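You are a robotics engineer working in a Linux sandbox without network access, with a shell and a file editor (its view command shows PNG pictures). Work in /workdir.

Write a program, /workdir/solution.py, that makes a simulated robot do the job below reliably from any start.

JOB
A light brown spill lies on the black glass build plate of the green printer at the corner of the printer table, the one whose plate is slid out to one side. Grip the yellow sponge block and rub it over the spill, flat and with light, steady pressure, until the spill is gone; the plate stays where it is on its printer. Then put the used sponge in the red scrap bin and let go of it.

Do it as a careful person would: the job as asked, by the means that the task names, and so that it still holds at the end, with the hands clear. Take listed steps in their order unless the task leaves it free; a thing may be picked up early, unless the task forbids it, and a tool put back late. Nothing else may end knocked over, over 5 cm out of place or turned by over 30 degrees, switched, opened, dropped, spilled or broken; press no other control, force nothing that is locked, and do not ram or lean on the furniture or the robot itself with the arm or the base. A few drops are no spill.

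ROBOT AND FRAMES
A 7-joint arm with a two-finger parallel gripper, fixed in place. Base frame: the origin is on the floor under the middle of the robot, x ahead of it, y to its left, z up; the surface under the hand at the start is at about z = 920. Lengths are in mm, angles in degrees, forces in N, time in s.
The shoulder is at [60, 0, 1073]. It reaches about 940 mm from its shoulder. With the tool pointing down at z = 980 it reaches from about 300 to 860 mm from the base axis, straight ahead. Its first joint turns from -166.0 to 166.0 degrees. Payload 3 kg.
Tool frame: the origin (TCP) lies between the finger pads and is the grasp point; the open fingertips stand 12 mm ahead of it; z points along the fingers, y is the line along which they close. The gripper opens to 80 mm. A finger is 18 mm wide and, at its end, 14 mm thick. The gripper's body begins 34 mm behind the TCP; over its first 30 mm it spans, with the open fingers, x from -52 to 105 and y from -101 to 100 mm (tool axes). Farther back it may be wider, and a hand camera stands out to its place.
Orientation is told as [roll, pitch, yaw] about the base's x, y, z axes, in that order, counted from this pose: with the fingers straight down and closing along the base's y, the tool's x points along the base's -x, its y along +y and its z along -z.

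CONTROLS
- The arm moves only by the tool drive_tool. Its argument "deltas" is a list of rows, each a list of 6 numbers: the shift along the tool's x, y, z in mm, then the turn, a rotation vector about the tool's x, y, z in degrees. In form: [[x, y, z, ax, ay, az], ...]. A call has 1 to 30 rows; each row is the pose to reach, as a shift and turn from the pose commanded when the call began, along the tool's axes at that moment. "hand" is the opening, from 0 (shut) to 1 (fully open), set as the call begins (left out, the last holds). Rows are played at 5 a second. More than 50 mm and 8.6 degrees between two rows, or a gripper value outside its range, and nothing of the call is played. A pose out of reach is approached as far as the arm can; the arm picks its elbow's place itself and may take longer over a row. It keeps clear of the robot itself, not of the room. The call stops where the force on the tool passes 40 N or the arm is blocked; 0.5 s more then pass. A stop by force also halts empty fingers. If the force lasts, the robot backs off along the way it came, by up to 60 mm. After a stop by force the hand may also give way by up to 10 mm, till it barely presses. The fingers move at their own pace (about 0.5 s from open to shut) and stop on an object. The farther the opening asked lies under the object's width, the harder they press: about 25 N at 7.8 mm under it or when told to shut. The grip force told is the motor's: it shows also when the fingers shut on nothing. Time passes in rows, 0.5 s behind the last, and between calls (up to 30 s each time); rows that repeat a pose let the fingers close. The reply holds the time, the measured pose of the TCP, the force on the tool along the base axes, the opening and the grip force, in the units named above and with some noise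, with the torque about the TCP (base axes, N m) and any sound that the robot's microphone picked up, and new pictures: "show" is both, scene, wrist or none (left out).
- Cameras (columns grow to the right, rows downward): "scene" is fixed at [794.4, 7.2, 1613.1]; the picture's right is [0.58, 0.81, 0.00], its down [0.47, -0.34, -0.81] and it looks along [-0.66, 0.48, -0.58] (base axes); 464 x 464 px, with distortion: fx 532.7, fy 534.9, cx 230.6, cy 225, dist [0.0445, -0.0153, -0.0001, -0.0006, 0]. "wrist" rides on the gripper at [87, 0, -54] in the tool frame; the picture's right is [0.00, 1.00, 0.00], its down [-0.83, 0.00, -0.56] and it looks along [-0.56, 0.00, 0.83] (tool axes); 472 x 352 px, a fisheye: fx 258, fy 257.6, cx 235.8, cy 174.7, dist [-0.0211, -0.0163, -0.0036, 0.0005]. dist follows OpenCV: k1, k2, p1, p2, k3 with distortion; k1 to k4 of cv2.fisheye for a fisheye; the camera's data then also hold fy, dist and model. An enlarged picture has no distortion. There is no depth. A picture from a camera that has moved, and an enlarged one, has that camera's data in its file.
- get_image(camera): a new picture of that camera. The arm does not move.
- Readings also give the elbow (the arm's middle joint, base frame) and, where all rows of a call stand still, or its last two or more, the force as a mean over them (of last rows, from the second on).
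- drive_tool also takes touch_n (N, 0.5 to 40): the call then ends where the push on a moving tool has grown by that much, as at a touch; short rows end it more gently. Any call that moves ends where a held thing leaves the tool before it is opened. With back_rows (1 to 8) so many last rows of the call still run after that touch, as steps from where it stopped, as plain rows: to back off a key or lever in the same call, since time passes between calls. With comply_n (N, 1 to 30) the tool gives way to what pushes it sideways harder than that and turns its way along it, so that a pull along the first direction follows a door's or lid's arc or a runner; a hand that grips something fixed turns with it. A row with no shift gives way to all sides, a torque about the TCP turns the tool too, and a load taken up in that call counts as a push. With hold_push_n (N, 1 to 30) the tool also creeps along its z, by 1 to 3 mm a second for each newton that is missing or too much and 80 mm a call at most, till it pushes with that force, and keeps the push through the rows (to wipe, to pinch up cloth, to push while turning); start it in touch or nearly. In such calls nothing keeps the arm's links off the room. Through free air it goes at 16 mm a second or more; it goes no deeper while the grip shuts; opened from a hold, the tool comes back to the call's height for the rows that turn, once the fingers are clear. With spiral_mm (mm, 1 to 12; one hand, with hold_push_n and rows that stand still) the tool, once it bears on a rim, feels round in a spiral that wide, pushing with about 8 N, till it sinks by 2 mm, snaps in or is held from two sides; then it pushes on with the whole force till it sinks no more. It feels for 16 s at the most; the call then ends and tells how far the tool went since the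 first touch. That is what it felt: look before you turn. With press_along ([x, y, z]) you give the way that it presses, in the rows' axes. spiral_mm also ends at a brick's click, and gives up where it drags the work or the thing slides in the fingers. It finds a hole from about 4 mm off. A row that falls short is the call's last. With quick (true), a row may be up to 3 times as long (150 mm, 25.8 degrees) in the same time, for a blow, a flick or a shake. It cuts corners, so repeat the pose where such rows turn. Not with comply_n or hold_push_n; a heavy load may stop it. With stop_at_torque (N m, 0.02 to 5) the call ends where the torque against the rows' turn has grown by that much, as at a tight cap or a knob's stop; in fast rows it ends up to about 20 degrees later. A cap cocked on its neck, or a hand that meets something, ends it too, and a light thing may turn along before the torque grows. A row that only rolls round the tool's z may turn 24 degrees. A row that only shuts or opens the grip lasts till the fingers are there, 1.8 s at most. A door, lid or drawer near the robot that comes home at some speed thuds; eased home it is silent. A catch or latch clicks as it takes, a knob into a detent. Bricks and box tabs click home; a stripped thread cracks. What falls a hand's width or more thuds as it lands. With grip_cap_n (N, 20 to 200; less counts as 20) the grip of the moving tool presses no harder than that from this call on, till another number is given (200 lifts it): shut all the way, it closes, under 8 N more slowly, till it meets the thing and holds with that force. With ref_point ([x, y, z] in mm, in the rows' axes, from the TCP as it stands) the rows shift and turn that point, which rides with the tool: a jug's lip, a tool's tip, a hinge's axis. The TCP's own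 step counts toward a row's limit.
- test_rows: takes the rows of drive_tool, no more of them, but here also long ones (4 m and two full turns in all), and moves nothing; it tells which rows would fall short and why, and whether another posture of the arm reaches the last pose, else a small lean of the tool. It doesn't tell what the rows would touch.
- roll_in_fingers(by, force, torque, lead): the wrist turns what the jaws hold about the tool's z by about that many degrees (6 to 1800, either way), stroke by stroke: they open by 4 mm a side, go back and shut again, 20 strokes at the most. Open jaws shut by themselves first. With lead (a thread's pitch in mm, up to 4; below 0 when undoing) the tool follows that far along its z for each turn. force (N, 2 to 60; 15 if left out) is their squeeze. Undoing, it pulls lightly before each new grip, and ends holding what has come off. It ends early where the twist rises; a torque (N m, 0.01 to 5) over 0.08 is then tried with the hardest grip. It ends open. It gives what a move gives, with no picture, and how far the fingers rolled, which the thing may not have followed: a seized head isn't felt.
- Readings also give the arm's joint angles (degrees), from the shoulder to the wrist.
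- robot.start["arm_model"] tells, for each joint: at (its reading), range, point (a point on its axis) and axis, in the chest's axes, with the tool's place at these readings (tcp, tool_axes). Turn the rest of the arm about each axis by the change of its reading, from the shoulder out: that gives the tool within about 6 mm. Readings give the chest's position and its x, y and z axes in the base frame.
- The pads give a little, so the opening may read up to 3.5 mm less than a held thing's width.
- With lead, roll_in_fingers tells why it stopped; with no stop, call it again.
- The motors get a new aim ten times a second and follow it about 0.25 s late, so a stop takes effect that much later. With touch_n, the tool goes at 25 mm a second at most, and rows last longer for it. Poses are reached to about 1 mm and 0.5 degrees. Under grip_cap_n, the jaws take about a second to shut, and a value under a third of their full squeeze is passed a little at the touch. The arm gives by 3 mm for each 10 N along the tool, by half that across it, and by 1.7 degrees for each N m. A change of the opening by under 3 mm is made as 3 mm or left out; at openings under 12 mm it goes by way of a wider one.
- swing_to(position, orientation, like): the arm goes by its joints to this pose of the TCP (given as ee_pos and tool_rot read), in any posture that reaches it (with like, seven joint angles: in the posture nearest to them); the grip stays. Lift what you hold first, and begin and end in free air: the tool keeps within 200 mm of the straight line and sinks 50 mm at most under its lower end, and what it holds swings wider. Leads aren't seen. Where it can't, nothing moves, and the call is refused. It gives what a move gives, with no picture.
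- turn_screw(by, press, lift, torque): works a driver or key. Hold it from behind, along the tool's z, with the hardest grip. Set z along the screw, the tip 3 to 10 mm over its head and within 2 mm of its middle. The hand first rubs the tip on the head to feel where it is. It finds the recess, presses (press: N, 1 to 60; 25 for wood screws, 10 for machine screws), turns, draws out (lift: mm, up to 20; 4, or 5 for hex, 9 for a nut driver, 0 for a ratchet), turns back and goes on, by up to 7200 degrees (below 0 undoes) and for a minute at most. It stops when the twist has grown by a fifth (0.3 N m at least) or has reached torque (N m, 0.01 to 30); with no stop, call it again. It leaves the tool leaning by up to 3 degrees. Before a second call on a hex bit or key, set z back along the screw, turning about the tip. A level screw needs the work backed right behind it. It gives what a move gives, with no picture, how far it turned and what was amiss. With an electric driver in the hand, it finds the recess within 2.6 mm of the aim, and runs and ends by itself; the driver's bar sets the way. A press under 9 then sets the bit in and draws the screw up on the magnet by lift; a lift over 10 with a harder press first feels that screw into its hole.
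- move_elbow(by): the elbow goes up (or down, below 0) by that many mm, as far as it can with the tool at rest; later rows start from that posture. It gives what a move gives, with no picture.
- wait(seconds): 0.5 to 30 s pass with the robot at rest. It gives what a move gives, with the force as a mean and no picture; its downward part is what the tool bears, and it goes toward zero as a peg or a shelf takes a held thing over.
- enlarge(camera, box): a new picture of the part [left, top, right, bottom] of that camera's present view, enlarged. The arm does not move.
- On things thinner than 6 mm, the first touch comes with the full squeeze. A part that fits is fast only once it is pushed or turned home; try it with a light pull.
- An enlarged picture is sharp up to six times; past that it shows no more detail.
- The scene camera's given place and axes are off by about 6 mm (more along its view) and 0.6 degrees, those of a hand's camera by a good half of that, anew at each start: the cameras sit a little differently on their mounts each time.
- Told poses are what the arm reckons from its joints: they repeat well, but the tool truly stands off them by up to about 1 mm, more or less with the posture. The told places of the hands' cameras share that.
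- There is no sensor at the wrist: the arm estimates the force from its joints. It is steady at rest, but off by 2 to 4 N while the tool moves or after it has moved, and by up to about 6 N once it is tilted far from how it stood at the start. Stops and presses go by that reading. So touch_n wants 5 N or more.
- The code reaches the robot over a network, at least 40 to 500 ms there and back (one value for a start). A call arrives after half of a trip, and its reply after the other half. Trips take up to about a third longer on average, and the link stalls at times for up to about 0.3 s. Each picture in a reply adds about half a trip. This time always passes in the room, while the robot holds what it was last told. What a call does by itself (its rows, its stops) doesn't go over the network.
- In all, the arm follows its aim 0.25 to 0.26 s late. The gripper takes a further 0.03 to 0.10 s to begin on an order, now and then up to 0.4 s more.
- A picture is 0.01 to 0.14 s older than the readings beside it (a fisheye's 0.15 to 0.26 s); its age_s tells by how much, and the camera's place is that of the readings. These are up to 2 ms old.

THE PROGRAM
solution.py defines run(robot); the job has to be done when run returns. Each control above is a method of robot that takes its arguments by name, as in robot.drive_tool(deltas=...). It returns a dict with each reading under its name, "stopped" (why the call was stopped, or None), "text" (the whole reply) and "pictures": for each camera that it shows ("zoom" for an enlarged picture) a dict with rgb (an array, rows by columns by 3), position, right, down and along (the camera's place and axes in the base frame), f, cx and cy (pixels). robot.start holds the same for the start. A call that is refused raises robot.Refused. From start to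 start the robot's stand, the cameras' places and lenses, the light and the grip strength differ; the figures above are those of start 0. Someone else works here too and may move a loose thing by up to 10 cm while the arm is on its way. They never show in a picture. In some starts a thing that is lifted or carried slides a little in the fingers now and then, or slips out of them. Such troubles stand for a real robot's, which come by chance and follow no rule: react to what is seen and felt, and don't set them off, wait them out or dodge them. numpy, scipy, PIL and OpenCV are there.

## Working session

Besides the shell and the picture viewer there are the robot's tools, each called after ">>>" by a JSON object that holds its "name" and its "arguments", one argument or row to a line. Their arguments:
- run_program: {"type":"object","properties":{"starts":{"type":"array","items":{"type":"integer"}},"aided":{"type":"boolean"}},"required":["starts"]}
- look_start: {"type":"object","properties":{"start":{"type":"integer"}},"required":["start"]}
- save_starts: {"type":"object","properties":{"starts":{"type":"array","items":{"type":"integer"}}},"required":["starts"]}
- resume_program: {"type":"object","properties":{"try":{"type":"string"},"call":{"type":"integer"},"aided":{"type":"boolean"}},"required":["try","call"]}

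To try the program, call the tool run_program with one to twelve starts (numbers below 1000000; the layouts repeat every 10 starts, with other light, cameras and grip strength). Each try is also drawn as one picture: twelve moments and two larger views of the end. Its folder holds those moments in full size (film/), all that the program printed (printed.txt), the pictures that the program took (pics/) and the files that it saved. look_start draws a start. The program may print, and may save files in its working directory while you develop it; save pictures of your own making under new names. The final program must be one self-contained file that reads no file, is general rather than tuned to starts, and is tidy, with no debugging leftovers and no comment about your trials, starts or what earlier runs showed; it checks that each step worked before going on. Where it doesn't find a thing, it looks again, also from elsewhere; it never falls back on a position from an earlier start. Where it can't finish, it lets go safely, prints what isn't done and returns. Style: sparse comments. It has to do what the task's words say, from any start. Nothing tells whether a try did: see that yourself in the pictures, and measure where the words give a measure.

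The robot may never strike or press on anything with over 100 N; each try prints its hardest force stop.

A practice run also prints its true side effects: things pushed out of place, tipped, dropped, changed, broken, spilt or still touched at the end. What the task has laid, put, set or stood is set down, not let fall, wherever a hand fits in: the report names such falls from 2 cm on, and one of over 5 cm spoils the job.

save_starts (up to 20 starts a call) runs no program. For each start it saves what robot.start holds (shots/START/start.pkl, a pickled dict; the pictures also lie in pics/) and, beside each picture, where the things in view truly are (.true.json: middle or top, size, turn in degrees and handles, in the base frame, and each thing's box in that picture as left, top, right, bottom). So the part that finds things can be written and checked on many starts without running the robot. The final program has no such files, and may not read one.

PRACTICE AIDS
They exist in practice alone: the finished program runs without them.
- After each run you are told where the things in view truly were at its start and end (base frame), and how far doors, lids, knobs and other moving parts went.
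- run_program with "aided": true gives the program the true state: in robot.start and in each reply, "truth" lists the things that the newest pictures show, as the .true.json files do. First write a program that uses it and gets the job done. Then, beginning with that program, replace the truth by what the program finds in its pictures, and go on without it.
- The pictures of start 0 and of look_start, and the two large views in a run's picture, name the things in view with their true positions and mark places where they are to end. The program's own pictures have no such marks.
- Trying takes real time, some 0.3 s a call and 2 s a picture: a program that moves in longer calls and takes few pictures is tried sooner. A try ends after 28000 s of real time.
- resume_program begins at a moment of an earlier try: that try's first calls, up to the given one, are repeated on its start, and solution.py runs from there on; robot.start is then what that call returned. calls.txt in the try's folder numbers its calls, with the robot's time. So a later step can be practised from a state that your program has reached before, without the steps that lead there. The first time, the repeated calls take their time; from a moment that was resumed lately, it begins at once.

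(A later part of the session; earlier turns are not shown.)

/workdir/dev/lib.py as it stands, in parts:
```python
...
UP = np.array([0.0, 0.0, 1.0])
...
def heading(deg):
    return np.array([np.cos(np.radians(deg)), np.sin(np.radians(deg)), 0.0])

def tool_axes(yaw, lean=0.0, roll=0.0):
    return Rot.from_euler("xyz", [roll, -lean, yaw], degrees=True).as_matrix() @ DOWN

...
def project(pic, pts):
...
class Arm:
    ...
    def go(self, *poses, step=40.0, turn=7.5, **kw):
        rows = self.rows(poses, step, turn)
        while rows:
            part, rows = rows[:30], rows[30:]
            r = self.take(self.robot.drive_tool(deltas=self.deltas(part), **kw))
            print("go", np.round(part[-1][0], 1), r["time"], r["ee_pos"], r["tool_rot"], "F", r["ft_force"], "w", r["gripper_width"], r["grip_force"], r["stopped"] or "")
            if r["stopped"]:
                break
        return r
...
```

>>> {"name": "run_program", "arguments": {
  "starts": [1,2,3,4,5,6,7,8,9,11,13,18],
  "aided": true
}}

```text
start 1: the program ran to its end; ended at 15 s after 8 calls; force stops 0; side effects: none; picture: runs/007_start1/film.png
truly, at the start (base frame, mm): sponge middle [160.0, 840.0, 934.0]; scrap bin top [200.0, 410.0, 924.0], turned 0.0 degrees; scrap bin middle [200.0, 410.0, 955.0], turned 0.0 degrees; filament tangle middle [201.0, 405.0, 931.0], turned 47.0 degrees
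truly, at the end (base frame, mm): sponge middle [160.0, 840.0, 934.0]; scrap bin top [200.0, 410.0, 924.0], turned 0.0 degrees; scrap bin middle [200.0, 410.0, 955.0], turned 0.0 degrees; filament tangle middle [201.0, 405.0, 931.0], turned 47.0 degrees; microfibre cloth middle [192.0, 653.0, 921.0], its own corners [[99.0, 543.0, 921.0], [296.0, 558.0, 921.0], [282.0, 756.0, 921.0], [85.0, 741.0, 921.0]], 100% lying open; curved visor middle [-33.0, 578.0, 1010.0], turned -4.0 degrees; headband middle [-30.0, 619.0, 926.0], turned -4.0 degrees; memory stick middle [597.0, 497.0, 977.0], turned -125.0 degrees; bed glue dauber middle [30.0, 800.0, 972.0], turned 0.0 degrees; glue dish middle [30.0, 800.0, 926.0], turned 0.0 degrees; curved visor middle [-208.0, 598.0, 1010.0], turned 3.0 degrees; printer one print button middle [628.0, 525.0, 960.0], slid to -0.0 (shut 0.0, open 3.0)
truly, parts that move: printer one print button slides from 0 (shut) to 3 (open) mm: -0 at the start, -0 to -0 on the way, -0 at the end; printer one feed wheel turns from 0 (shut) to 360 (open) degrees: -0 at the start, -0 to -0 on the way, -0 at the end; printer one idler lever turns from 0 (shut) to 50 (open) degrees: -0 at the start, -0 to -0 on the way, -0 at the end; printer one home button slides from 0 (shut) to 3 (open) mm: -0 at the start, -0 to -0 on the way, -0 at the end; alcohol spray trigger turns from 0 (shut) to 20 (open) degrees: -0 at the start, -0 to -0 on the way, -0 at the end; printer one heat button slides from 0 (shut) to 3 (open) mm: -0 at the start, -0 to -0 on the way, -0 at the end; printer one bed slides from 0 (shut) to 75 (open) mm: 75 at the start, 75 to 75 on the way, 75 at the end; printer one arm slides from 0 (shut) to 62 (open) mm: -0 at the start, -0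 to -0 on the way, -0 at the end

start 2: the program ran to its end; ended at 18 s after 8 calls; force stops 0; side effects: none; picture: runs/007_start2/film.png
truly, at the start (base frame, mm): sponge middle [110.0, 840.0, 934.0]; scrap bin top [150.0, 410.0, 924.0], turned 0.0 degrees; filament spool middle [775.0, 329.0, 1280.0], turned 145.0 degrees; printer one feed wheel middle [656.0, 480.0, 1108.0], turned to -0.0 degrees (shut 0.0, open 360.0); glass build plate middle [636.0, 402.0, 988.0], turned -125.0 degrees; printer one idler lever middle [674.0, 482.0, 1130.0], turned to -0.0 degrees (shut 0.0, open 50.0); printer one bed middle [636.0, 402.0, 981.0], slid to 75.0 (shut 0.0, open 75.0); printer one arm middle [766.0, 356.0, 1105.0], slid to -0.0 (shut 0.0, open 62.0); memory stick middle [547.0, 497.0, 977.0], turned -125.0 degrees; printer one lift carriage middle [794.0, 357.0, 1106.0], slid to 40.0 (shut 0.0, open 40.0); scrap bin middle [150.0, 410.0, 955.0], turned 0.0 degrees; filament tangle middle [151.0, 405.0, 931.0], turned 47.0 degrees
truly, at the end (base frame, mm): sponge middle [110.0, 840.0, 934.0]; scrap bin top [150.0, 410.0, 924.0], turned 0.0 degrees; scrap bin middle [150.0, 410.0, 955.0], turned 0.0 degrees; filament tangle middle [151.0, 405.0, 931.0], turned 47.0 degrees; microfibre cloth middle [142.0, 653.0, 921.0], its own corners [[49.0, 543.0, 921.0], [246.0, 558.0, 921.0], [232.0, 756.0, 921.0], [35.0, 741.0, 921.0]], 100% lying open; curved visor middle [-83.0, 578.0, 1010.0], turned -4.0 degrees; headband middle [-80.0, 619.0, 926.0], turned -4.0 degrees; memory stick middle [547.0, 497.0, 977.0], turned -125.0 degrees; bed glue dauber middle [-20.0, 800.0, 972.0], turned 0.0 degrees; glue dish middle [-20.0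, 800.0, 926.0], turned 0.0 degrees; curved visor middle [-258.0, 598.0, 1010.0], turned 3.0 degrees
truly, parts that move: printer one feed wheel turns from 0 (shut) to 360 (open) degrees: -0 at the start, -0 to -0 on the way, -0 at the end; printer one idler lever turns from 0 (shut) to 50 (open) degrees: -0 at the start, -0 to -0 on the way, -0 at the end; printer one bed slides from 0 (shut) to 75 (open) mm: 75 at the start, 75 to 75 on the way, 75 at the end; printer one arm slides from 0 (shut) to 62 (open) mm: -0 at the start, -0 to -0 on the way, -0 at the end; printer one lift carriage slides from 0 (shut) to 40 (open) mm: 40 at the start, 40 to 40 on the way, 40 at the end; printer one print button slides from 0 (shut) to 3 (open) mm: -0 at the start, -0 to -0 on the way, -0 at the end; alcohol spray trigger turns from 0 (shut) to 20 (open) degrees: -0 at the start, -0 to -0 on the way, -0 at the end; printer one home button slides from 0 (shut) to 3 (open) mm: -0 at the start, -0 to -0 on the way, -0 at the end

start 3: the program ran to its end; ended at 20 s after 8 calls; force stops 0; side effects: none; picture: runs/007_start3/film.png
truly, at the start (base frame, mm): sponge middle [60.0, 890.0, 934.0]; scrap bin top [100.0, 460.0, 924.0], turned 0.0 degrees; filament spool middle [725.0, 379.0, 1280.0], turned 145.0 degrees
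truly, at the end (base frame, mm): sponge middle [60.0, 890.0, 934.0]; scrap bin top [100.0, 460.0, 924.0], turned 0.0 degrees; scrap bin middle [100.0, 460.0, 955.0], turned 0.0 degrees; filament tangle middle [101.0, 455.0, 931.0], turned 47.0 degrees; microfibre cloth middle [92.0, 703.0, 921.0], its own corners [[-1.0, 593.0, 921.0], [196.0, 608.0, 921.0], [182.0, 806.0, 921.0], [-15.0, 791.0, 921.0]], 100% lying open; curved visor middle [-133.0, 628.0, 1010.0], turned -4.0 degrees; headband middle [-130.0, 669.0, 926.0], turned -4.0 degrees; memory stick middle [497.0, 547.0, 977.0], turned -125.0 degrees; bed glue dauber middle [-70.0, 850.0, 972.0], turned 0.0 degrees; glue dish middle [-70.0, 850.0, 926.0], turned 0.0 degrees; curved visor middle [-308.0, 648.0, 1010.0], turned 3.0 degrees; printer one print button middle [528.0, 575.0, 960.0], slid to -0.0 (shut 0.0, open 3.0)
truly, parts that move: printer one print button slides from 0 (shut) to 3 (open) mm: -0 at the start, -0 to -0 on the way, -0 at the end; printer one feed wheel turns from 0 (shut) to 360 (open) degrees: -0 at the start, -0 to -0 on the way, -0 at the end; printer one idler lever turns from 0 (shut) to 50 (open) degrees: -0 at the start, -0 to -0 on the way, -0 at the end; printer one home button slides from 0 (shut) to 3 (open) mm: -0 at the start, -0 to -0 on the way, -0 at the end; alcohol spray trigger turns from 0 (shut) to 20 (open) degrees: -0 at the start, -0 to -0 on the way, -0 at the end; printer one heat button slides from 0 (shut) to 3 (open) mm: -0 at the start, -0 to -0 on the way, -0 at the end; printer one bed slides from 0 (shut) to 75 (open) mm: 75 at the start, 75 to 75 on the way, 75 at the end; printer one arm slides from 0 (shut) to 62 (open) mm: -0 at the start,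 -0 to -0 on the way, -0 at the end

start 4: the program ran to its end; ended at 18 s after 8 calls; force stops 0; side effects: none; picture: runs/007_start4/film.png
truly, at the start (base frame, mm): sponge middle [160.0, 840.0, 934.0]; scrap bin top [200.0, 410.0, 924.0], turned 0.0 degrees; curved visor middle [-33.0, 578.0, 1010.0], turned -4.0 degrees; headband middle [-30.0, 619.0, 926.0], turned -4.0 degrees; scrap bin middle [200.0, 410.0, 955.0], turned 0.0 degrees; filament tangle middle [201.0, 405.0, 931.0], turned 47.0 degrees; curved visor middle [-208.0, 598.0, 1010.0], turned 3.0 degrees; microfibre cloth middle [192.0, 653.0, 921.0], its own corners [[99.0, 543.0, 921.0], [296.0, 558.0, 921.0], [282.0, 756.0, 921.0], [85.0, 741.0, 921.0]], 100% lying open; bed glue dauber middle [30.0, 800.0, 972.0], turned 0.0 degrees; glue dish middle [30.0, 800.0, 926.0], turned 0.0 degrees
truly, at the end (base frame, mm): sponge middle [160.0, 840.0, 934.0]; scrap bin top [200.0, 410.0, 924.0], turned 0.0 degrees; scrap bin middle [200.0, 410.0, 955.0], turned 0.0 degrees; filament tangle middle [201.0, 405.0, 931.0], turned 47.0 degrees; microfibre cloth middle [192.0, 653.0, 921.0], its own corners [[99.0, 543.0, 921.0], [296.0, 558.0, 921.0], [282.0, 756.0, 921.0], [85.0, 741.0, 921.0]], 100% lying open; curved visor middle [-33.0, 578.0, 1010.0], turned -4.0 degrees; headband middle [-30.0, 619.0, 926.0], turned -4.0 degrees; memory stick middle [597.0, 497.0, 977.0], turned -125.0 degrees; bed glue dauber middle [30.0, 800.0, 972.0], turned 0.0 degrees; glue dish middle [30.0, 800.0, 926.0], turned 0.0 degrees; curved visor middle [-208.0, 598.0, 1010.0], turned 3.0 degrees; printer one print button middle [628.0, 525.0, 960.0], slid to -0.0 (shut 0.0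, open 3.0)
truly, parts that move: printer one feed wheel turns from 0 (shut) to 360 (open) degrees: -0 at the start, -0 to -0 on the way, -0 at the end; printer one print button slides from 0 (shut) to 3 (open) mm: -0 at the start, -0 to -0 on the way, -0 at the end; printer one idler lever turns from 0 (shut) to 50 (open) degrees: -0 at the start, -0 to -0 on the way, -0 at the end; printer one home button slides from 0 (shut) to 3 (open) mm: -0 at the start, -0 to -0 on the way, -0 at the end; alcohol spray trigger turns from 0 (shut) to 20 (open) degrees: -0 at the start, -0 to -0 on the way, -0 at the end; printer one heat button slides from 0 (shut) to 3 (open) mm: -0 at the start, -0 to -0 on the way, -0 at the end; printer one bed slides from 0 (shut) to 75 (open) mm: 75 at the start, 75 to 75 on the way, 75 at the end; printer one arm slides from 0 (shut) to 62 (open) mm: -0 at the start, -0 to -0 on the way, -0 at the end

start 5: the program ran to its end; ended at 17 s after 8 calls; force stops 0; side effects: none; picture: runs/007_start5/film.png
truly, at the start (base frame, mm): sponge middle [110.0, 840.0, 934.0]; scrap bin top [150.0, 410.0, 924.0], turned 0.0 degrees; curved visor middle [-83.0, 578.0, 1010.0], turned -4.0 degrees; scrap bin middle [150.0, 410.0, 955.0], turned 0.0 degrees; filament tangle middle [151.0, 405.0, 931.0], turned 47.0 degrees; microfibre cloth middle [142.0, 653.0, 921.0], its own corners [[49.0, 543.0, 921.0], [246.0, 558.0, 921.0], [232.0, 756.0, 921.0], [35.0, 741.0, 921.0]], 100% lying open; headband middle [-80.0, 619.0, 926.0], turned -4.0 degrees; bed glue dauber middle [-20.0, 800.0, 972.0], turned 0.0 degrees; curved visor middle [-258.0, 598.0, 1010.0], turned 3.0 degrees; glue dish middle [-20.0, 800.0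, 926.0], turned 0.0 degrees
truly, at the end (base frame, mm): sponge middle [110.0, 840.0, 934.0]; scrap bin top [150.0, 410.0, 924.0], turned 0.0 degrees; scrap bin middle [150.0, 410.0, 955.0], turned 0.0 degrees; filament tangle middle [151.0, 405.0, 931.0], turned 47.0 degrees; microfibre cloth middle [142.0, 653.0, 921.0], its own corners [[49.0, 543.0, 921.0], [246.0, 558.0, 921.0], [232.0, 756.0, 921.0], [35.0, 741.0, 921.0]], 100% lying open; curved visor middle [-83.0, 578.0, 1010.0], turned -4.0 degrees; headband middle [-80.0, 619.0, 926.0], turned -4.0 degrees; memory stick middle [547.0, 497.0, 977.0], turned -125.0 degrees; bed glue dauber middle [-20.0, 800.0, 972.0], turned 0.0 degrees; glue dish middle [-20.0, 800.0, 926.0], turned 0.0 degrees; curved visor middle [-258.0, 598.0, 1010.0], turned 3.0 degrees; printer one print button middle [578.0, 525.0, 960.0], slid to -0.0 (shut 0.0, open 3.0)
truly, parts that move: printer one print button slides from 0 (shut) to 3 (open) mm: -0 at the start, -0 to -0 on the way, -0 at the end; printer one feed wheel turns from 0 (shut) to 360 (open) degrees: -0 at the start, -0 to -0 on the way, -0 at the end; printer one idler lever turns from 0 (shut) to 50 (open) degrees: -0 at the start, -0 to -0 on the way, -0 at the end; printer one home button slides from 0 (shut) to 3 (open) mm: -0 at the start, -0 to -0 on the way, -0 at the end; alcohol spray trigger turns from 0 (shut) to 20 (open) degrees: -0 at the start, -0 to -0 on the way, -0 at the end; printer one heat button slides from 0 (shut) to 3 (open) mm: -0 at the start, -0 to -0 on the way, -0 at the end; printer one bed slides from 0 (shut) to 75 (open) mm: 75 at the start, 75 to 75 on the way, 75 at the end; printer one arm slides from 0 (shut) to 62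 (open) mm: -0 at the start, -0 to -0 on the way, -0 at the end

start 6: the program ran to its end; ended at 19 s after 8 calls; force stops 0; side effects: none; picture: runs/007_start6/film.png
truly, at the start (base frame, mm): sponge middle [60.0, 890.0, 934.0]; scrap bin top [100.0, 460.0, 924.0], turned 0.0 degrees; glass build plate middle [586.0, 452.0, 988.0], turned -125.0 degrees; printer one bed middle [586.0, 452.0, 981.0], slid to 75.0 (shut 0.0, open 75.0); printer one feed wheel middle [606.0, 530.0, 1108.0], turned to -0.0 degrees (shut 0.0, open 360.0); printer one idler lever middle [624.0, 532.0, 1130.0], turned to -0.0 degrees (shut 0.0, open 50.0); printer one arm middle [716.0, 406.0, 1105.0], slid to -0.0 (shut 0.0, open 62.0); filament spool middle [725.0, 379.0, 1280.0], turned 145.0 degrees; memory stick middle [497.0, 547.0, 977.0], turned -125.0 degrees; printer one lift carriage middle [744.0, 407.0, 1106.0], slid to 40.0 (shut 0.0, open 40.0); printer one print button middle [528.0, 575.0, 960.0], slid to -0.0 (shut 0.0, open 3.0); printer one home button middle [544.0, 598.0, 960.0], slid to -0.0 (shut 0.0, open 3.0); printer one heat button middle [560.0, 621.0, 960.0], slid to -0.0 (shut 0.0, open 3.0); printer one power switch middle [813.0, 348.0, 973.0], turned to 50.0 degrees (shut 0.0, open 50.0); scrap bin middle [100.0, 460.0, 955.0], turned 0.0 degrees; filament tangle middle [101.0, 455.0, 931.0], turned 47.0 degrees
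truly, at the end (base frame, mm): sponge middle [60.0, 890.0, 934.0]; scrap bin top [100.0, 460.0, 924.0], turned 0.0 degrees; scrap bin middle [100.0, 460.0, 955.0], turned 0.0 degrees; filament tangle middle [101.0, 455.0, 931.0], turned 47.0 degrees; microfibre cloth middle [92.0, 703.0, 921.0], its own corners [[-1.0, 593.0, 921.0], [196.0, 608.0, 921.0], [182.0, 806.0, 921.0], [-15.0, 791.0, 921.0]], 100% lying open; curved visor middle [-133.0, 628.0, 1010.0], turned -4.0 degrees; headband middle [-130.0, 669.0, 926.0], turned -4.0 degrees; memory stick middle [497.0, 547.0, 977.0], turned -125.0 degrees; bed glue dauber middle [-70.0, 850.0, 972.0], turned 0.0 degrees; glue dish middle [-70.0, 850.0, 926.0], turned 0.0 degrees; curved visor middle [-308.0, 648.0, 1010.0], turned 3.0 degrees
truly, parts that move: printer one bed slides from 0 (shut) to 75 (open) mm: 75 at the start, 75 to 75 on the way, 75 at the end; printer one feed wheel turns from 0 (shut) to 360 (open) degrees: -0 at the start, -0 to -0 on the way, -0 at the end; printer one idler lever turns from 0 (shut) to 50 (open) degrees: -0 at the start, -0 to -0 on the way, -0 at the end; printer one arm slides from 0 (shut) to 62 (open) mm: -0 at the start, -0 to -0 on the way, -0 at the end; printer one lift carriage slides from 0 (shut) to 40 (open) mm: 40 at the start, 40 to 40 on the way, 40 at the end; printer one print button slides from 0 (shut) to 3 (open) mm: -0 at the start, -0 to -0 on the way, -0 at the end; printer one home button slides from 0 (shut) to 3 (open) mm: -0 at the start, -0 to -0 on the way, -0 at the end; printer one heat button slides from 0 (shut) to 3 (open) mm: -0 at the start, -0 to -0 on the way, -0 at the end

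start 7: the program ran to its end; ended at 19 s after 8 calls; force stops 0; side effects: none; picture: runs/007_start7/film.png
truly, at the start (base frame, mm): sponge middle [160.0, 840.0, 934.0]; scrap bin top [200.0, 410.0, 924.0], turned 0.0 degrees; scrap bin middle [200.0, 410.0, 955.0], turned 0.0 degrees; filament tangle middle [201.0, 405.0, 931.0], turned 47.0 degrees; printer one feed wheel middle [706.0, 480.0, 1108.0], turned to -0.0 degrees (shut 0.0, open 360.0); memory stick middle [597.0, 497.0, 977.0], turned -125.0 degrees; printer one idler lever middle [724.0, 482.0, 1130.0], turned to -0.0 degrees (shut 0.0, open 50.0); glass build plate middle [686.0, 402.0, 988.0], turned -125.0 degrees; printer one bed middle [686.0, 402.0, 981.0], slid to 75.0 (shut 0.0, open 75.0); filament spool middle [825.0, 329.0, 1280.0], turned 145.0 degrees
truly, at the end (base frame, mm): sponge middle [160.0, 840.0, 934.0]; scrap bin top [200.0, 410.0, 924.0], turned 0.0 degrees; scrap bin middle [200.0, 410.0, 955.0], turned 0.0 degrees; filament tangle middle [201.0, 405.0, 931.0], turned 47.0 degrees; microfibre cloth middle [192.0, 653.0, 921.0], its own corners [[99.0, 543.0, 921.0], [296.0, 558.0, 921.0], [282.0, 756.0, 921.0], [85.0, 741.0, 921.0]], 100% lying open; curved visor middle [-33.0, 578.0, 1010.0], turned -4.0 degrees; headband middle [-30.0, 619.0, 926.0], turned -4.0 degrees; memory stick middle [597.0, 497.0, 977.0], turned -125.0 degrees; bed glue dauber middle [30.0, 800.0, 972.0], turned 0.0 degrees; glue dish middle [30.0, 800.0, 926.0], turned 0.0 degrees; curved visor middle [-208.0, 598.0, 1010.0], turned 3.0 degrees; printer one print button middle [628.0, 525.0, 960.0], slid to -0.0 (shut 0.0, open 3.0)
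truly, parts that move: printer one feed wheel turns from 0 (shut) to 360 (open) degrees: -0 at the start, -0 to -0 on the way, -0 at the end; printer one idler lever turns from 0 (shut) to 50 (open) degrees: -0 at the start, -0 to -0 on the way, -0 at the end; printer one bed slides from 0 (shut) to 75 (open) mm: 75 at the start, 75 to 75 on the way, 75 at the end; printer one print button slides from 0 (shut) to 3 (open) mm: -0 at the start, -0 to -0 on the way, -0 at the end; printer one home button slides from 0 (shut) to 3 (open) mm: -0 at the start, -0 to -0 on the way, -0 at the end; alcohol spray trigger turns from 0 (shut) to 20 (open) degrees: -0 at the start, -0 to -0 on the way, -0 at the end; printer one heat button slides from 0 (shut) to 3 (open) mm: -0 at the start, -0 to -0 on the way, -0 at the end; printer one arm slides from 0 (shut) to 62 (open) mm: -0 at the start, -0 to -0 on the way, -0 at the end

start 8: the program ran to its end; ended at 17 s after 8 calls; force stops 0; side effects: none; picture: runs/007_start8/film.png
truly, at the start (base frame, mm): sponge middle [110.0, 840.0, 934.0]; scrap bin top [150.0, 410.0, 924.0], turned 0.0 degrees; curved visor middle [-83.0, 578.0, 1010.0], turned -4.0 degrees; curved visor middle [-258.0, 598.0, 1010.0], turned 3.0 degrees; scrap bin middle [150.0, 410.0, 955.0], turned 0.0 degrees; headband middle [-80.0, 619.0, 926.0], turned -4.0 degrees; filament tangle middle [151.0, 405.0, 931.0], turned 47.0 degrees
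truly, at the end (base frame, mm): sponge middle [110.0, 840.0, 934.0]; scrap bin top [150.0, 410.0, 924.0], turned 0.0 degrees; scrap bin middle [150.0, 410.0, 955.0], turned 0.0 degrees; filament tangle middle [151.0, 405.0, 931.0], turned 47.0 degrees; microfibre cloth middle [142.0, 653.0, 921.0], its own corners [[49.0, 543.0, 921.0], [246.0, 558.0, 921.0], [232.0, 756.0, 921.0], [35.0, 741.0, 921.0]], 100% lying open; curved visor middle [-83.0, 578.0, 1010.0], turned -4.0 degrees; headband middle [-80.0, 619.0, 926.0], turned -4.0 degrees; memory stick middle [547.0, 497.0, 977.0], turned -125.0 degrees; bed glue dauber middle [-20.0, 800.0, 972.0], turned 0.0 degrees; glue dish middle [-20.0, 800.0, 926.0], turned 0.0 degrees; curved visor middle [-258.0, 598.0, 1010.0], turned 3.0 degrees; printer one print button middle [578.0, 525.0, 960.0], slid to -0.0 (shut 0.0, open 3.0)
truly, parts that move: printer one feed wheel turns from 0 (shut) to 360 (open) degrees: -0 at the start, -0 to -0 on the way, -0 at the end; printer one idler lever turns from 0 (shut) to 50 (open) degrees: -0 at the start, -0 to -0 on the way, -0 at the end; alcohol spray trigger turns from 0 (shut) to 20 (open) degrees: -0 at the start, -0 to -0 on the way, -0 at the end; printer one print button slides from 0 (shut) to 3 (open) mm: -0 at the start, -0 to -0 on the way, -0 at the end; printer one home button slides from 0 (shut) to 3 (open) mm: -0 at the start, -0 to -0 on the way, -0 at the end; printer one heat button slides from 0 (shut) to 3 (open) mm: -0 at the start, -0 to -0 on the way, -0 at the end; printer one bed slides from 0 (shut) to 75 (open) mm: 75 at the start, 75 to 75 on the way, 75 at the end; printer one arm slides from 0 (shut) to 62 (open) mm: -0 at the start, -0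 to -0 on the way, -0 at the end

start 9: the program ran to its end; ended at 19 s after 8 calls; force stops 0; side effects: none; picture: runs/007_start9/film.png
truly, at the start (base frame, mm): sponge middle [60.0, 890.0, 934.0]; scrap bin top [100.0, 460.0, 924.0], turned 0.0 degrees; curved visor middle [-133.0, 628.0, 1010.0], turned -4.0 degrees; curved visor middle [-308.0, 648.0, 1010.0], turned 3.0 degrees; headband middle [-130.0, 669.0, 926.0], turned -4.0 degrees; scrap bin middle [100.0, 460.0, 955.0], turned 0.0 degrees; filament tangle middle [101.0, 455.0, 931.0], turned 47.0 degrees
truly, at the end (base frame, mm): sponge middle [60.0, 890.0, 934.0]; scrap bin top [100.0, 460.0, 924.0], turned 0.0 degrees; scrap bin middle [100.0, 460.0, 955.0], turned 0.0 degrees; filament tangle middle [101.0, 455.0, 931.0], turned 47.0 degrees; microfibre cloth middle [92.0, 703.0, 921.0], its own corners [[-1.0, 593.0, 921.0], [196.0, 608.0, 921.0], [182.0, 806.0, 921.0], [-15.0, 791.0, 921.0]], 100% lying open; curved visor middle [-133.0, 628.0, 1010.0], turned -4.0 degrees; headband middle [-130.0, 669.0, 926.0], turned -4.0 degrees; memory stick middle [497.0, 547.0, 977.0], turned -125.0 degrees; bed glue dauber middle [-70.0, 850.0, 972.0], turned 0.0 degrees; glue dish middle [-70.0, 850.0, 926.0], turned 0.0 degrees; curved visor middle [-308.0, 648.0, 1010.0], turned 3.0 degrees
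truly, parts that move: printer one print button slides from 0 (shut) to 3 (open) mm: -0 at the start, -0 to -0 on the way, -0 at the end; printer one feed wheel turns from 0 (shut) to 360 (open) degrees: -0 at the start, -0 to -0 on the way, -0 at the end; printer one idler lever turns from 0 (shut) to 50 (open) degrees: -0 at the start, -0 to -0 on the way, -0 at the end; printer one home button slides from 0 (shut) to 3 (open) mm: -0 at the start, -0 to -0 on the way, -0 at the end; alcohol spray trigger turns from 0 (shut) to 20 (open) degrees: -0 at the start, -0 to -0 on the way, -0 at the end; printer one heat button slides from 0 (shut) to 3 (open) mm: -0 at the start, -0 to -0 on the way, -0 at the end; printer one bed slides from 0 (shut) to 75 (open) mm: 75 at the start, 75 to 75 on the way, 75 at the end; printer one arm slides from 0 (shut) to 62 (open) mm: -0 at the start, -0 to -0 on the way, -0 at the end

start 11: the program ran to its end; ended at 19 s after 8 calls; force stops 0; side effects: none; picture: runs/007_start11/film.png
truly, at the start (base frame, mm): sponge middle [160.0, 840.0, 934.0]; scrap bin top [200.0, 410.0, 924.0], turned 0.0 degrees; scrap bin middle [200.0, 410.0, 955.0], turned 0.0 degrees; filament tangle middle [201.0, 405.0, 931.0], turned 47.0 degrees; microfibre cloth middle [192.0, 653.0, 921.0], its own corners [[99.0, 543.0, 921.0], [296.0, 558.0, 921.0], [282.0, 756.0, 921.0], [85.0, 741.0, 921.0]], 100% lying open; curved visor middle [-33.0, 578.0, 1010.0], turned -4.0 degrees; headband middle [-30.0, 619.0, 926.0], turned -4.0 degrees; bed glue dauber middle [30.0, 800.0, 972.0], turned 0.0 degrees; memory stick middle [597.0, 497.0, 977.0], turned -125.0 degrees; glue dish middle [30.0, 800.0, 926.0], turned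 0.0 degrees
truly, at the end (base frame, mm): sponge middle [160.0, 840.0, 934.0]; scrap bin top [200.0, 410.0, 924.0], turned 0.0 degrees; scrap bin middle [200.0, 410.0, 955.0], turned 0.0 degrees; filament tangle middle [201.0, 405.0, 931.0], turned 47.0 degrees; microfibre cloth middle [192.0, 653.0, 921.0], its own corners [[99.0, 543.0, 921.0], [296.0, 558.0, 921.0], [282.0, 756.0, 921.0], [85.0, 741.0, 921.0]], 100% lying open; curved visor middle [-33.0, 578.0, 1010.0], turned -4.0 degrees; headband middle [-30.0, 619.0, 926.0], turned -4.0 degrees; memory stick middle [597.0, 497.0, 977.0], turned -125.0 degrees; bed glue dauber middle [30.0, 800.0, 972.0], turned 0.0 degrees; glue dish middle [30.0, 800.0, 926.0], turned 0.0 degrees; curved visor middle [-208.0, 598.0, 1010.0], turned 3.0 degrees
truly, parts that move: printer one print button slides from 0 (shut) to 3 (open) mm: -0 at the start, -0 to -0 on the way, -0 at the end; printer one feed wheel turns from 0 (shut) to 360 (open) degrees: -0 at the start, -0 to -0 on the way, -0 at the end; printer one idler lever turns from 0 (shut) to 50 (open) degrees: -0 at the start, -0 to -0 on the way, -0 at the end; printer one home button slides from 0 (shut) to 3 (open) mm: -0 at the start, -0 to -0 on the way, -0 at the end; alcohol spray trigger turns from 0 (shut) to 20 (open) degrees: -0 at the start, -0 to -0 on the way, -0 at the end; printer one heat button slides from 0 (shut) to 3 (open) mm: -0 at the start, -0 to -0 on the way, -0 at the end; printer one bed slides from 0 (shut) to 75 (open) mm: 75 at the start, 75 to 75 on the way, 75 at the end; printer one arm slides from 0 (shut) to 62 (open) mm: -0 at the start, -0 to -0 on the way, -0 at the end

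start 13: the program ran to its end; ended at 20 s after 8 calls; force stops 0; side effects: none; picture: runs/007_start13/film.png
truly, at the start (base frame, mm): sponge middle [60.0, 890.0, 934.0]; scrap bin top [100.0, 460.0, 924.0], turned 0.0 degrees; scrap bin middle [100.0, 460.0, 955.0], turned 0.0 degrees; filament tangle middle [101.0, 455.0, 931.0], turned 47.0 degrees; printer one feed wheel middle [606.0, 530.0, 1108.0], turned to -0.0 degrees (shut 0.0, open 360.0); memory stick middle [497.0, 547.0, 977.0], turned -125.0 degrees; printer one idler lever middle [624.0, 532.0, 1130.0], turned to -0.0 degrees (shut 0.0, open 50.0); glass build plate middle [586.0, 452.0, 988.0], turned -125.0 degrees; printer one bed middle [586.0, 452.0, 981.0], slid to 75.0 (shut 0.0, open 75.0); printer one print button middle [528.0, 575.0, 960.0], slid to -0.0 (shut 0.0, open 3.0)
truly, at the end (base frame, mm): sponge middle [60.0, 890.0, 934.0]; scrap bin top [100.0, 460.0, 924.0], turned 0.0 degrees; scrap bin middle [100.0, 460.0, 955.0], turned 0.0 degrees; filament tangle middle [101.0, 455.0, 931.0], turned 47.0 degrees; microfibre cloth middle [92.0, 703.0, 921.0], its own corners [[-1.0, 593.0, 921.0], [196.0, 608.0, 921.0], [182.0, 806.0, 921.0], [-15.0, 791.0, 921.0]], 100% lying open; curved visor middle [-133.0, 628.0, 1010.0], turned -4.0 degrees; headband middle [-130.0, 669.0, 926.0], turned -4.0 degrees; memory stick middle [497.0, 547.0, 977.0], turned -125.0 degrees; bed glue dauber middle [-70.0, 850.0, 972.0], turned 0.0 degrees; glue dish middle [-70.0, 850.0, 926.0], turned 0.0 degrees; curved visor middle [-308.0, 648.0, 1010.0], turned 3.0 degrees
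truly, parts that move: printer one feed wheel turns from 0 (shut) to 360 (open) degrees: -0 at the start, -0 to -0 on the way, -0 at the end; printer one idler lever turns from 0 (shut) to 50 (open) degrees: -0 at the start, -0 to -0 on the way, -0 at the end; printer one bed slides from 0 (shut) to 75 (open) mm: 75 at the start, 75 to 75 on the way, 75 at the end; printer one print button slides from 0 (shut) to 3 (open) mm: -0 at the start, -0 to -0 on the way, -0 at the end; printer one home button slides from 0 (shut) to 3 (open) mm: -0 at the start, -0 to -0 on the way, -0 at the end; alcohol spray trigger turns from 0 (shut) to 20 (open) degrees: -0 at the start, -0 to -0 on the way, -0 at the end; printer one heat button slides from 0 (shut) to 3 (open) mm: -0 at the start, -0 to -0 on the way, -0 at the end; printer one arm slides from 0 (shut) to 62 (open) mm: -0 at the start, -0 to -0 on the way, -0 at the end

start 18: the program ran to its end; ended at 18 s after 8 calls; force stops 0; side effects: none; picture: runs/007_start18/film.png
truly, at the start (base frame, mm): sponge middle [110.0, 840.0, 934.0]; scrap bin top [150.0, 410.0, 924.0], turned 0.0 degrees; curved visor middle [-83.0, 578.0, 1010.0], turned -4.0 degrees; curved visor middle [-258.0, 598.0, 1010.0], turned 3.0 degrees; headband middle [-80.0, 619.0, 926.0], turned -4.0 degrees; scrap bin middle [150.0, 410.0, 955.0], turned 0.0 degrees; bed glue dauber middle [-20.0, 800.0, 972.0], turned 0.0 degrees; filament tangle middle [151.0, 405.0, 931.0], turned 47.0 degrees; microfibre cloth middle [142.0, 653.0, 921.0], its own corners [[49.0, 543.0, 921.0], [246.0, 558.0, 921.0], [232.0, 756.0, 921.0], [35.0, 741.0, 921.0]], 100% lying open; glue dish middle [-20.0, 800.0, 926.0], turned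 0.0 degrees; ear saver strip middle [-180.0, 810.0, 921.0], turned 3.0 degrees; test cube middle [-310.0, 780.0, 930.0], turned 12.0 degrees
truly, at the end (base frame, mm): sponge middle [110.0, 840.0, 934.0]; scrap bin top [150.0, 410.0, 924.0], turned 0.0 degrees; scrap bin middle [150.0, 410.0, 955.0], turned 0.0 degrees; filament tangle middle [151.0, 405.0, 931.0], turned 47.0 degrees; microfibre cloth middle [142.0, 653.0, 921.0], its own corners [[49.0, 543.0, 921.0], [246.0, 558.0, 921.0], [232.0, 756.0, 921.0], [35.0, 741.0, 921.0]], 100% lying open; curved visor middle [-83.0, 578.0, 1010.0], turned -4.0 degrees; headband middle [-80.0, 619.0, 926.0], turned -4.0 degrees; memory stick middle [547.0, 497.0, 977.0], turned -125.0 degrees; bed glue dauber middle [-20.0, 800.0, 972.0], turned 0.0 degrees; glue dish middle [-20.0, 800.0, 926.0], turned 0.0 degrees; curved visor middle [-258.0, 598.0, 1010.0], turned 3.0 degrees; printer one print button middle [578.0, 525.0, 960.0], slid to -0.0 (shut 0.0, open 3.0)
truly, parts that move: printer one print button slides from 0 (shut) to 3 (open) mm: -0 at the start, -0 to -0 on the way, -0 at the end; printer one feed wheel turns from 0 (shut) to 360 (open) degrees: -0 at the start, -0 to -0 on the way, -0 at the end; printer one idler lever turns from 0 (shut) to 50 (open) degrees: -0 at the start, -0 to -0 on the way, -0 at the end; printer one home button slides from 0 (shut) to 3 (open) mm: -0 at the start, -0 to -0 on the way, -0 at the end; alcohol spray trigger turns from 0 (shut) to 20 (open) degrees: -0 at the start, -0 to -0 on the way, -0 at the end; printer one heat button slides from 0 (shut) to 3 (open) mm: -0 at the start, -0 to -0 on the way, -0 at the end; printer one bed slides from 0 (shut)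 to 75 (open) mm: 75 at the start, 75 to 75 on the way, 75 at the end; printer one arm slides from 0 (shut) to 62 (open) mm: -0 at the start, -0 to -0 on the way, -0 at the end
```

```bash
cd /workdir; cat >> dev/lib.py <<'EOF'

def stretch(p, R):
    d = np.asarray(p) - 207 * R[:, 2] - np.array([60, 0, 1073.0])
    along = d @ R[:, 2]
    return np.hypot(along, np.sqrt(d @ d - along**2) - 88)
EOF
cat > dev/ecommon.py <<'EOF'

def truth(r, name="sponge"):
    for t in r.get("truth", []):
        if t["name"] == name:
            c = np.array(t["corners"]); e = [c[0] - c[1] + c[3] - c[2], c[1] - c[2] + c[0] - c[3]]
            e = max(e, key=np.linalg.norm); yaw = np.degrees(np.arctan2(e[1], e[0])) % 180
            print("   TRUTH", t["centre"], round(yaw, 1), t["top_z"], "rel", np.round(np.subtract(t["centre"], r["ee_pos"]), 1))
            return np.array(t["centre"]), yaw

def zoom(robot, cam, pic, p, h):
    px = project(pic, [p])[0]
    H, W = pic["rgb"].shape[:2]
    x, y = int(np.clip(px[0], h, W - h)), int(np.clip(px[1], h, H - h))
    return robot.enlarge(camera=cam, box=[x-h, y-h, x+h, y+h])

def rest(a, s=0.6):
    r = a.robot.wait(seconds=s)
    print("   rest", r["ee_pos"], r["ft_force"], r["gripper_width"], r["grip_force"])
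    return r
EOF
cat > dev/e6.py <<'EOF'

def run(robot):
    a = Arm(robot)
    sc = robot.start["pictures"]["scene"]
    s, yaw = truth(robot.start)
    off = s - [60, 890, 934]
    a.go(([120, 600, 1230] + off, tool_axes(60, 0)), ([120, 740, 1150] + off, tool_axes(90, 10)))
    if off[0] == 0:
        Z = lambda d: Rot.from_euler("z", d, degrees=True).as_matrix()
        cor = s + Z(yaw) @ [-20, 27, 0]
        pts = []
        for t in np.arange(0, 66, 5):
            tip = cor + Z(yaw - t) @ (np.array([52, -5, 0]) - [-20, 27, 0])
            R = tool_axes(100, 30)
            p = tip - 12 * R[:, 2]; p[2] = 941
            pts.append((p, R))
        print([round(stretch(*q)) for q in pts])
        p0 = pts[0][0] + 12 * heading(yaw)
        a.go((p0 + [0, -20, 70], pts[0][1]), hand=0)
        r = a.go((p0, pts[0][1]), step=10, show="wrist"); truth(r)
        for k in range(0, 14, 3):
            r = a.go(*pts[k:k + 3], step=8, show="wrist"); truth(r)
        r = a.go((a.p + [12, 0, 0], a.R), (a.p + [15, -30, 90], a.R), step=15, show="both", hand=0); s, yaw = truth(r)
        R = tool_axes(yaw - 8, 30); p = s - 15 * heading(yaw); p[2] = 941
        print(stretch(p, R))
        a.go((p + [0, -20, 60], R), hand=1)
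        r = a.go((p + [0, 0, 25], R), (p, R), step=8, show="wrist"); truth(r)
        r = a.go((a.p, R), (a.p, R), hand=40 / 80, show="wrist"); truth(r)
        r = a.go((p + [0, -20, 50], R), step=10, show="wrist"); truth(r)
        return
    R = tool_axes(yaw + 180, 0, -15)
    print(R[:, 2])
    p = s + [0, 0, 12]
    print(stretch(p, R))
    a.go((p + [0, -30, 90], R))
    r = a.go((p + [0, -5, 30], R), (p, R), step=8, hand=68 / 80, show="wrist"); truth(r)
    r = a.go((a.p, R), (a.p, R), hand=40 / 80, show="wrist"); truth(r)
    r = a.go((p + [0, -20, 50], R), step=10, show="wrist"); truth(r)
    q = np.array([300, 650, 946.]) + off
    R = tool_axes(145, 0, -15)
    r = a.go((q + 50 * UP, R), step=25, show="wrist"); truth(r)
    r = a.go((q, R), step=8, show="wrist"); truth(r)
    r = a.go((a.p, R), (a.p, R), hand=68 / 80)
    r = a.go((q + 80 * UP, R), step=12, show="wrist"); s, yaw = truth(r)
    R = tool_axes(yaw - 180, 18)
    R = tool_axes(yaw, 18)
    a.go((q + 80 * UP, R), hand=1)
    p = s.copy(); p[2] = 941
    r = a.go((p, R), step=10, show="wrist"); truth(r)
    r = a.go((a.p, R), (a.p, R), hand=40 / 80, show="wrist"); truth(r)
    r = a.go((p + [0, 0, 60], R), step=10, show="wrist"); truth(r)
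    zoom(robot, "scene", sc, a.p, 40)
    u = heading(-125); v = heading(-35); c = np.array([586, 452, 1011.]) + off
    R = tool_axes(55, 18)
    r = a.go(([330, 560, 1080] + off, tool_axes(55, 18)), (c + 40 * u + 90 * UP, R), step=30, show="wrist"); truth(r)
EOF
cat dev/lib.py dev/ecommon.py dev/e6.py > solution.py
```

```text
(no output)
```

>>> {"name": "run_program", "arguments": {
  "starts": [0,5],
  "aided": true
}}

```text
start 0: the program ran to its end; ended at 23 s after 13 calls; force stops 0; side effects: bench sponge is still touched; picture: runs/008_start0/film.png
truly, at the start (base frame, mm): sponge middle [60.0, 890.0, 934.0]; scrap bin top [100.0, 460.0, 924.0], turned 0.0 degrees; scrap bin middle [100.0, 460.0, 955.0], turned 0.0 degrees; filament tangle middle [101.0, 455.0, 931.0], turned 47.0 degrees; curved visor middle [-133.0, 628.0, 1010.0], turned -4.0 degrees; microfibre cloth middle [92.0, 703.0, 921.0], its own corners [[-1.0, 593.0, 921.0], [196.0, 608.0, 921.0], [182.0, 806.0, 921.0], [-15.0, 791.0, 921.0]], 100% lying open; headband middle [-130.0, 669.0, 926.0], turned -4.0 degrees
truly, at the end (base frame, mm): sponge middle [21.0, 857.0, 983.0]; scrap bin top [100.0, 460.0, 924.0], turned 0.0 degrees; bed glue dauber middle [-70.0, 850.0, 972.0], turned 0.0 degrees; glue dish middle [-70.0, 850.0, 926.0], turned 0.0 degrees; microfibre cloth middle [92.0, 703.0, 921.0], its own corners [[-1.0, 593.0, 921.0], [196.0, 608.0, 921.0], [182.0, 806.0, 921.0], [-15.0, 791.0, 921.0]], 100% lying open; alcohol spray middle [40.0, 1030.0, 1032.0], turned 20.0 degrees; alcohol spray trigger middle [11.0, 1020.0, 1100.0], turned to -0.0 degrees (shut 0.0, open 20.0); headband middle [-129.0, 667.0, 926.0], turned -6.0 degrees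; ear saver strip middle [-230.0, 860.0, 921.0], turned 3.0 degrees; curved visor middle [-133.0, 626.0, 1010.0], turned -6.0 degrees; test cube middle [-360.0, 830.0, 930.0], turned 12.0 degrees; curved visor middle [-308.0, 648.0, 1010.0], turned 3.0 degrees; scrap bin middle [100.0, 460.0, 955.0], turned 0.0 degrees; filament tangle middle [101.0, 455.0, 931.0], turned 47.0 degrees; passed parts bin middle [-380.0, 1015.0, 955.0], turned 1.0 degrees
truly, parts that move: alcohol spray trigger turns from 0 (shut) to 20 (open) degrees: -0 at the start, -0 to -0 on the way, -0 at the end
   TRUTH [60.0, 890.0, 934.0] 10.6 948.0 rel [ -22.7  498.  -259.1]
go [ 120.  740. 1150.] 3.4 [118.5, 740.8, 1151.2] [-0.1, -10.0, 90.2] F [0.5, -0.3, -1.1] w 79.9 0.0 
[713, 706, 700, 693, 687, 681, 676, 671, 666, 662, 658, 655, 653, 651]
go [ 124.9  870.9 1011. ] 5.3 [126.3, 870.4, 1010.7] [-0.2, -30.1, 99.9] F [1.1, -2.5, 1.5] w 0.0 19.4 
go [124.9 890.9 941. ] 7.5 [124.0, 890.2, 940.8] [-0.1, -30.1, 99.9] F [-1.4, -0.9, 0.6] w 0.0 19.9 
   TRUTH [60.0, 890.0, 934.0] 10.6 948.0 rel [-64.   -0.2  -6.8]
go [108.7 875.7 941. ] 8.9 [109.0, 876.3, 941.1] [0.2, -29.8, 100.2] F [1.1, -0.7, -0.2] w 0.0 19.7 
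   TRUTH [52.0, 886.0, 934.0] 177.7 948.0 rel [-57.    9.7  -7.1]
go [ 98.2 858.  941. ] 10.1 [98.5, 858.0, 940.1] [0.3, -29.8, 99.7] F [1.7, -0.8, 0.8] w 0.0 19.1 
   TRUTH [44.0, 881.0, 934.0] 164.8 948.0 rel [-54.5  23.   -6.1]
go [ 83.4 843.7 941. ] 11.3 [82.9, 843.8, 941.6] [-0.2, -30.1, 99.9] F [2.0, -0.5, 0.5] w 0.0 19.4 
   TRUTH [34.0, 878.0, 934.0] 146.5 948.0 rel [-48.9  34.2  -7.6]
go [ 65.4 833.7 941. ] 12.5 [66.2, 833.4, 941.5] [-0.2, -30.2, 100.4] F [-0.7, 0.3, -1.0] w 0.0 19.9 
   TRUTH [26.0, 877.0, 934.0] 132.3 948.0 rel [-40.2  43.6  -7.5]
go [ 52.3 829.8 941. ] 13.5 [52.5, 829.7, 940.1] [0.2, -29.9, 99.9] F [2.1, -0.7, -1.2] w 0.0 20.0 
   TRUTH [20.0, 878.0, 934.0] 121.0 948.0 rel [-32.5  48.3  -6.1]
go [  67.5  799.7 1030.1] 15.7 [67.6, 799.4, 1029.9] [0.2, -29.8, 99.9] F [0.9, -0.6, 0.4] w 0.0 19.2 
   TRUTH [20.0, 878.0, 934.0] 121.0 948.0 rel [-47.6  78.6 -95.9]
691.7633358534506
go [  27.7  845.1 1001. ] 17.0 [27.5, 845.7, 1000.7] [0.0, -30.0, 112.9] F [1.6, -0.8, 0.0] w 79.9 0.0 
go [ 27.7 865.1 941. ] 19.3 [27.4, 865.2, 941.9] [0.0, -30.1, 112.8] F [0.6, -0.8, 2.4] w 79.9 0.1 
   TRUTH [20.0, 878.0, 934.0] 121.0 948.0 rel [-7.4 12.8 -7.9]
go [ 27.4 865.2 941.9] 20.8 [27.7, 865.2, 942.1] [-0.1, -30.1, 113.3] F [0.4, -0.2, 2.5] w 41.0 2.9 
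   TRUTH [20.0, 878.0, 934.0] 118.6 948.0 rel [-7.7 12.8 -8.1]
go [ 27.7 845.1 991. ] 22.8 [27.9, 844.7, 991.0] [0.4, -29.9, 112.5] F [0.8, -0.5, -0.9] w 41.0 3.1 
   TRUTH [21.0, 857.0, 982.0] 118.3 997.0 rel [-6.9 12.3 -9. ]

start 5: the program ran to its end; ended at 33 s after 15 calls; force stops 0; side effects: bench sponge is still touched; picture: runs/008_start5/film.png
truly, at the start (base frame, mm): sponge middle [110.0, 840.0, 934.0]; scrap bin top [150.0, 410.0, 924.0], turned 0.0 degrees; curved visor middle [-83.0, 578.0, 1010.0], turned -4.0 degrees; scrap bin middle [150.0, 410.0, 955.0], turned 0.0 degrees; filament tangle middle [151.0, 405.0, 931.0], turned 47.0 degrees; microfibre cloth middle [142.0, 653.0, 921.0], its own corners [[49.0, 543.0, 921.0], [246.0, 558.0, 921.0], [232.0, 756.0, 921.0], [35.0, 741.0, 921.0]], 100% lying open; headband middle [-80.0, 619.0, 926.0], turned -4.0 degrees; bed glue dauber middle [-20.0, 800.0, 972.0], turned 0.0 degrees; curved visor middle [-258.0, 598.0, 1010.0], turned 3.0 degrees; glue dish middle [-20.0, 800.0, 926.0], turned 0.0 degrees
truly, at the end (base frame, mm): sponge middle [613.0, 370.0, 1095.0]; scrap bin top [150.0, 410.0, 924.0], turned 0.0 degrees; printer one feed wheel middle [656.0, 480.0, 1108.0], turned to -0.0 degrees (shut 0.0, open 360.0); glass build plate middle [636.0, 402.0, 988.0], turned -125.0 degrees; printer one bed middle [636.0, 402.0, 981.0], slid to 75.0 (shut 0.0, open 75.0); printer one idler lever middle [674.0, 482.0, 1130.0], turned to -0.0 degrees (shut 0.0, open 50.0); printer one arm middle [766.0, 356.0, 1105.0], slid to -0.0 (shut 0.0, open 62.0); printer one lift carriage middle [794.0, 357.0, 1106.0], slid to 40.0 (shut 0.0, open 40.0); memory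 stick middle [547.0, 497.0, 977.0], turned -125.0 degrees; printer one print button middle [578.0, 525.0, 960.0], slid to -0.0 (shut 0.0, open 3.0); printer one home button middle [594.0, 548.0, 960.0], slid to -0.0 (shut 0.0, open 3.0); filament spool middle [775.0, 329.0, 1280.0], turned 145.0 degrees; printer one heat button middle [610.0, 571.0, 960.0], slid to -0.0 (shut 0.0, open 3.0); printer one power switch middle [863.0, 298.0, 973.0], turned to 50.0 degrees (shut 0.0, open 50.0); printer two arm middle [807.0, 667.0, 1065.0], slid to -0.0 (shut 0.0, open 62.0); headband middle [722.0, 776.0, 996.0], turned 54.0 degrees
truly, parts that move: alcohol spray trigger turns from 0 (shut) to 20 (open) degrees: -0 at the start, -0 to -0 on the way, -0 at the end; printer one print button slides from 0 (shut) to 3 (open) mm: -0 at the start, -0 to -0 on the way, -0 at the end; printer one home button slides from 0 (shut) to 3 (open) mm: -0 at the start, -0 to -0 on the way, -0 at the end; printer one bed slides from 0 (shut) to 75 (open) mm: 75 at the start, 75 to 75 on the way, 75 at the end; printer two print button slides from 0 (shut) to 3 (open) mm: -0 at the start, -0 to -0 on the way, -0 at the end; printer two home button slides from 0 (shut) to 3 (open) mm: -0 at the start, -0 to -0 on the way, -0 at the end; printer two bed slides from 0 (shut) to 75 (open) mm: 0 at the start, 0 to 0 on the way, 0 at the end; printer two heat button slides from 0 (shut) to 3 (open) mm: -0 at the start, -0 to -0 on the way, -0 at the end
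   TRUTH [110.0, 840.0, 934.0] 10.6 948.0 rel [  18.7  310.1 -281.7]
go [ 170.  690. 1150.] 3.2 [169.9, 690.3, 1149.9] [-0.2, -10.0, 90.2] F [-0.8, -0.8, 0.0] w 80.0 0.1 
[-0.04749255  0.25442436 -0.96592583]
706.243496010693
go [ 110.  810. 1036.] 6.8 [110.0, 810.4, 1036.1] [-15.0, -0.1, -169.6] F [-1.6, -1.4, 0.2] w 80.0 0.0 
go [110. 840. 946.] 10.0 [109.8, 839.3, 946.5] [-15.0, -0.1, -169.6] F [-0.7, 0.1, -0.7] w 68.0 0.0 
   TRUTH [110.0, 840.0, 934.0] 10.6 948.0 rel [  0.2   0.7 -12.5]
go [109.8 839.3 946.5] 11.0 [110.0, 839.2, 946.6] [-15.0, -0.1, -169.1] F [-0.9, 0.2, -0.4] w 39.6 3.2 
   TRUTH [109.0, 843.0, 934.0] 10.7 949.0 rel [ -1.    3.8 -12.6]
go [110. 820. 996.] 12.8 [110.3, 820.2, 994.8] [-15.1, -0.1, -169.7] F [-0.9, -0.4, 1.4] w 39.6 2.6 
   TRUTH [109.0, 824.0, 982.0] 10.3 997.0 rel [ -1.3   3.8 -12.8]
go [350. 600. 996.] 16.2 [350.4, 600.6, 997.8] [-15.2, -0.2, 145.0] F [-0.2, 0.6, 1.4] w 39.6 2.3 
   TRUTH [353.0, 604.0, 985.0] 144.6 1000.0 rel [  2.6   3.4 -12.8]
go [350. 600. 946.] 18.2 [349.6, 600.5, 946.6] [-15.1, 0.5, 145.1] F [-0.5, -0.1, 1.6] w 39.6 2.6 
   TRUTH [352.0, 604.0, 934.0] 144.6 949.0 rel [  2.4   3.5 -12.6]
go [349.6 600.5 946.6] 19.2 [349.3, 599.7, 946.2] [-14.7, -0.1, 145.1] F [-0.9, 0.2, 2.2] w 67.6 0.0 
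go [ 350.  600. 1026.] 21.2 [350.5, 599.6, 1025.6] [-15.1, 0.0, 145.1] F [0.7, -0.5, 0.2] w 67.6 0.2 
   TRUTH [352.0, 603.0, 934.0] 144.9 948.0 rel [  1.5   3.4 -91.6]
go [ 350.  600. 1026.] 22.6 [349.8, 601.0, 1026.7] [0.1, -18.1, 144.7] F [0.0, -0.9, -0.7] w 79.6 0.0 
go [352. 603. 941.] 24.9 [352.1, 602.2, 940.0] [0.0, -18.0, 144.7] F [-1.1, -0.4, 0.8] w 79.6 0.0 
   TRUTH [352.0, 603.0, 934.0] 144.9 948.0 rel [-0.1  0.8 -6. ]
go [352.1 602.2 940. ] 25.9 [352.3, 602.3, 940.0] [0.0, -18.0, 144.7] F [-1.1, -0.5, 1.0] w 40.8 3.0 
   TRUTH [351.0, 603.0, 934.0] 144.6 948.0 rel [-1.3  0.7 -6. ]
go [ 352.  603. 1001.] 27.9 [352.3, 602.7, 1000.9] [-0.1, -18.0, 145.2] F [0.0, -0.4, -0.2] w 40.8 2.9 
   TRUTH [351.0, 603.0, 995.0] 145.3 1009.0 rel [-1.3  0.3 -5.9]
go [ 613.1  369.2 1101. ] 33.3 [612.2, 369.3, 1101.3] [0.1, -17.9, 55.0] F [-1.1, 0.1, -0.9] w 40.8 3.7 
   TRUTH [613.0, 370.0, 1095.0] 54.1 1109.0 rel [ 0.8  0.7 -6.3]
```

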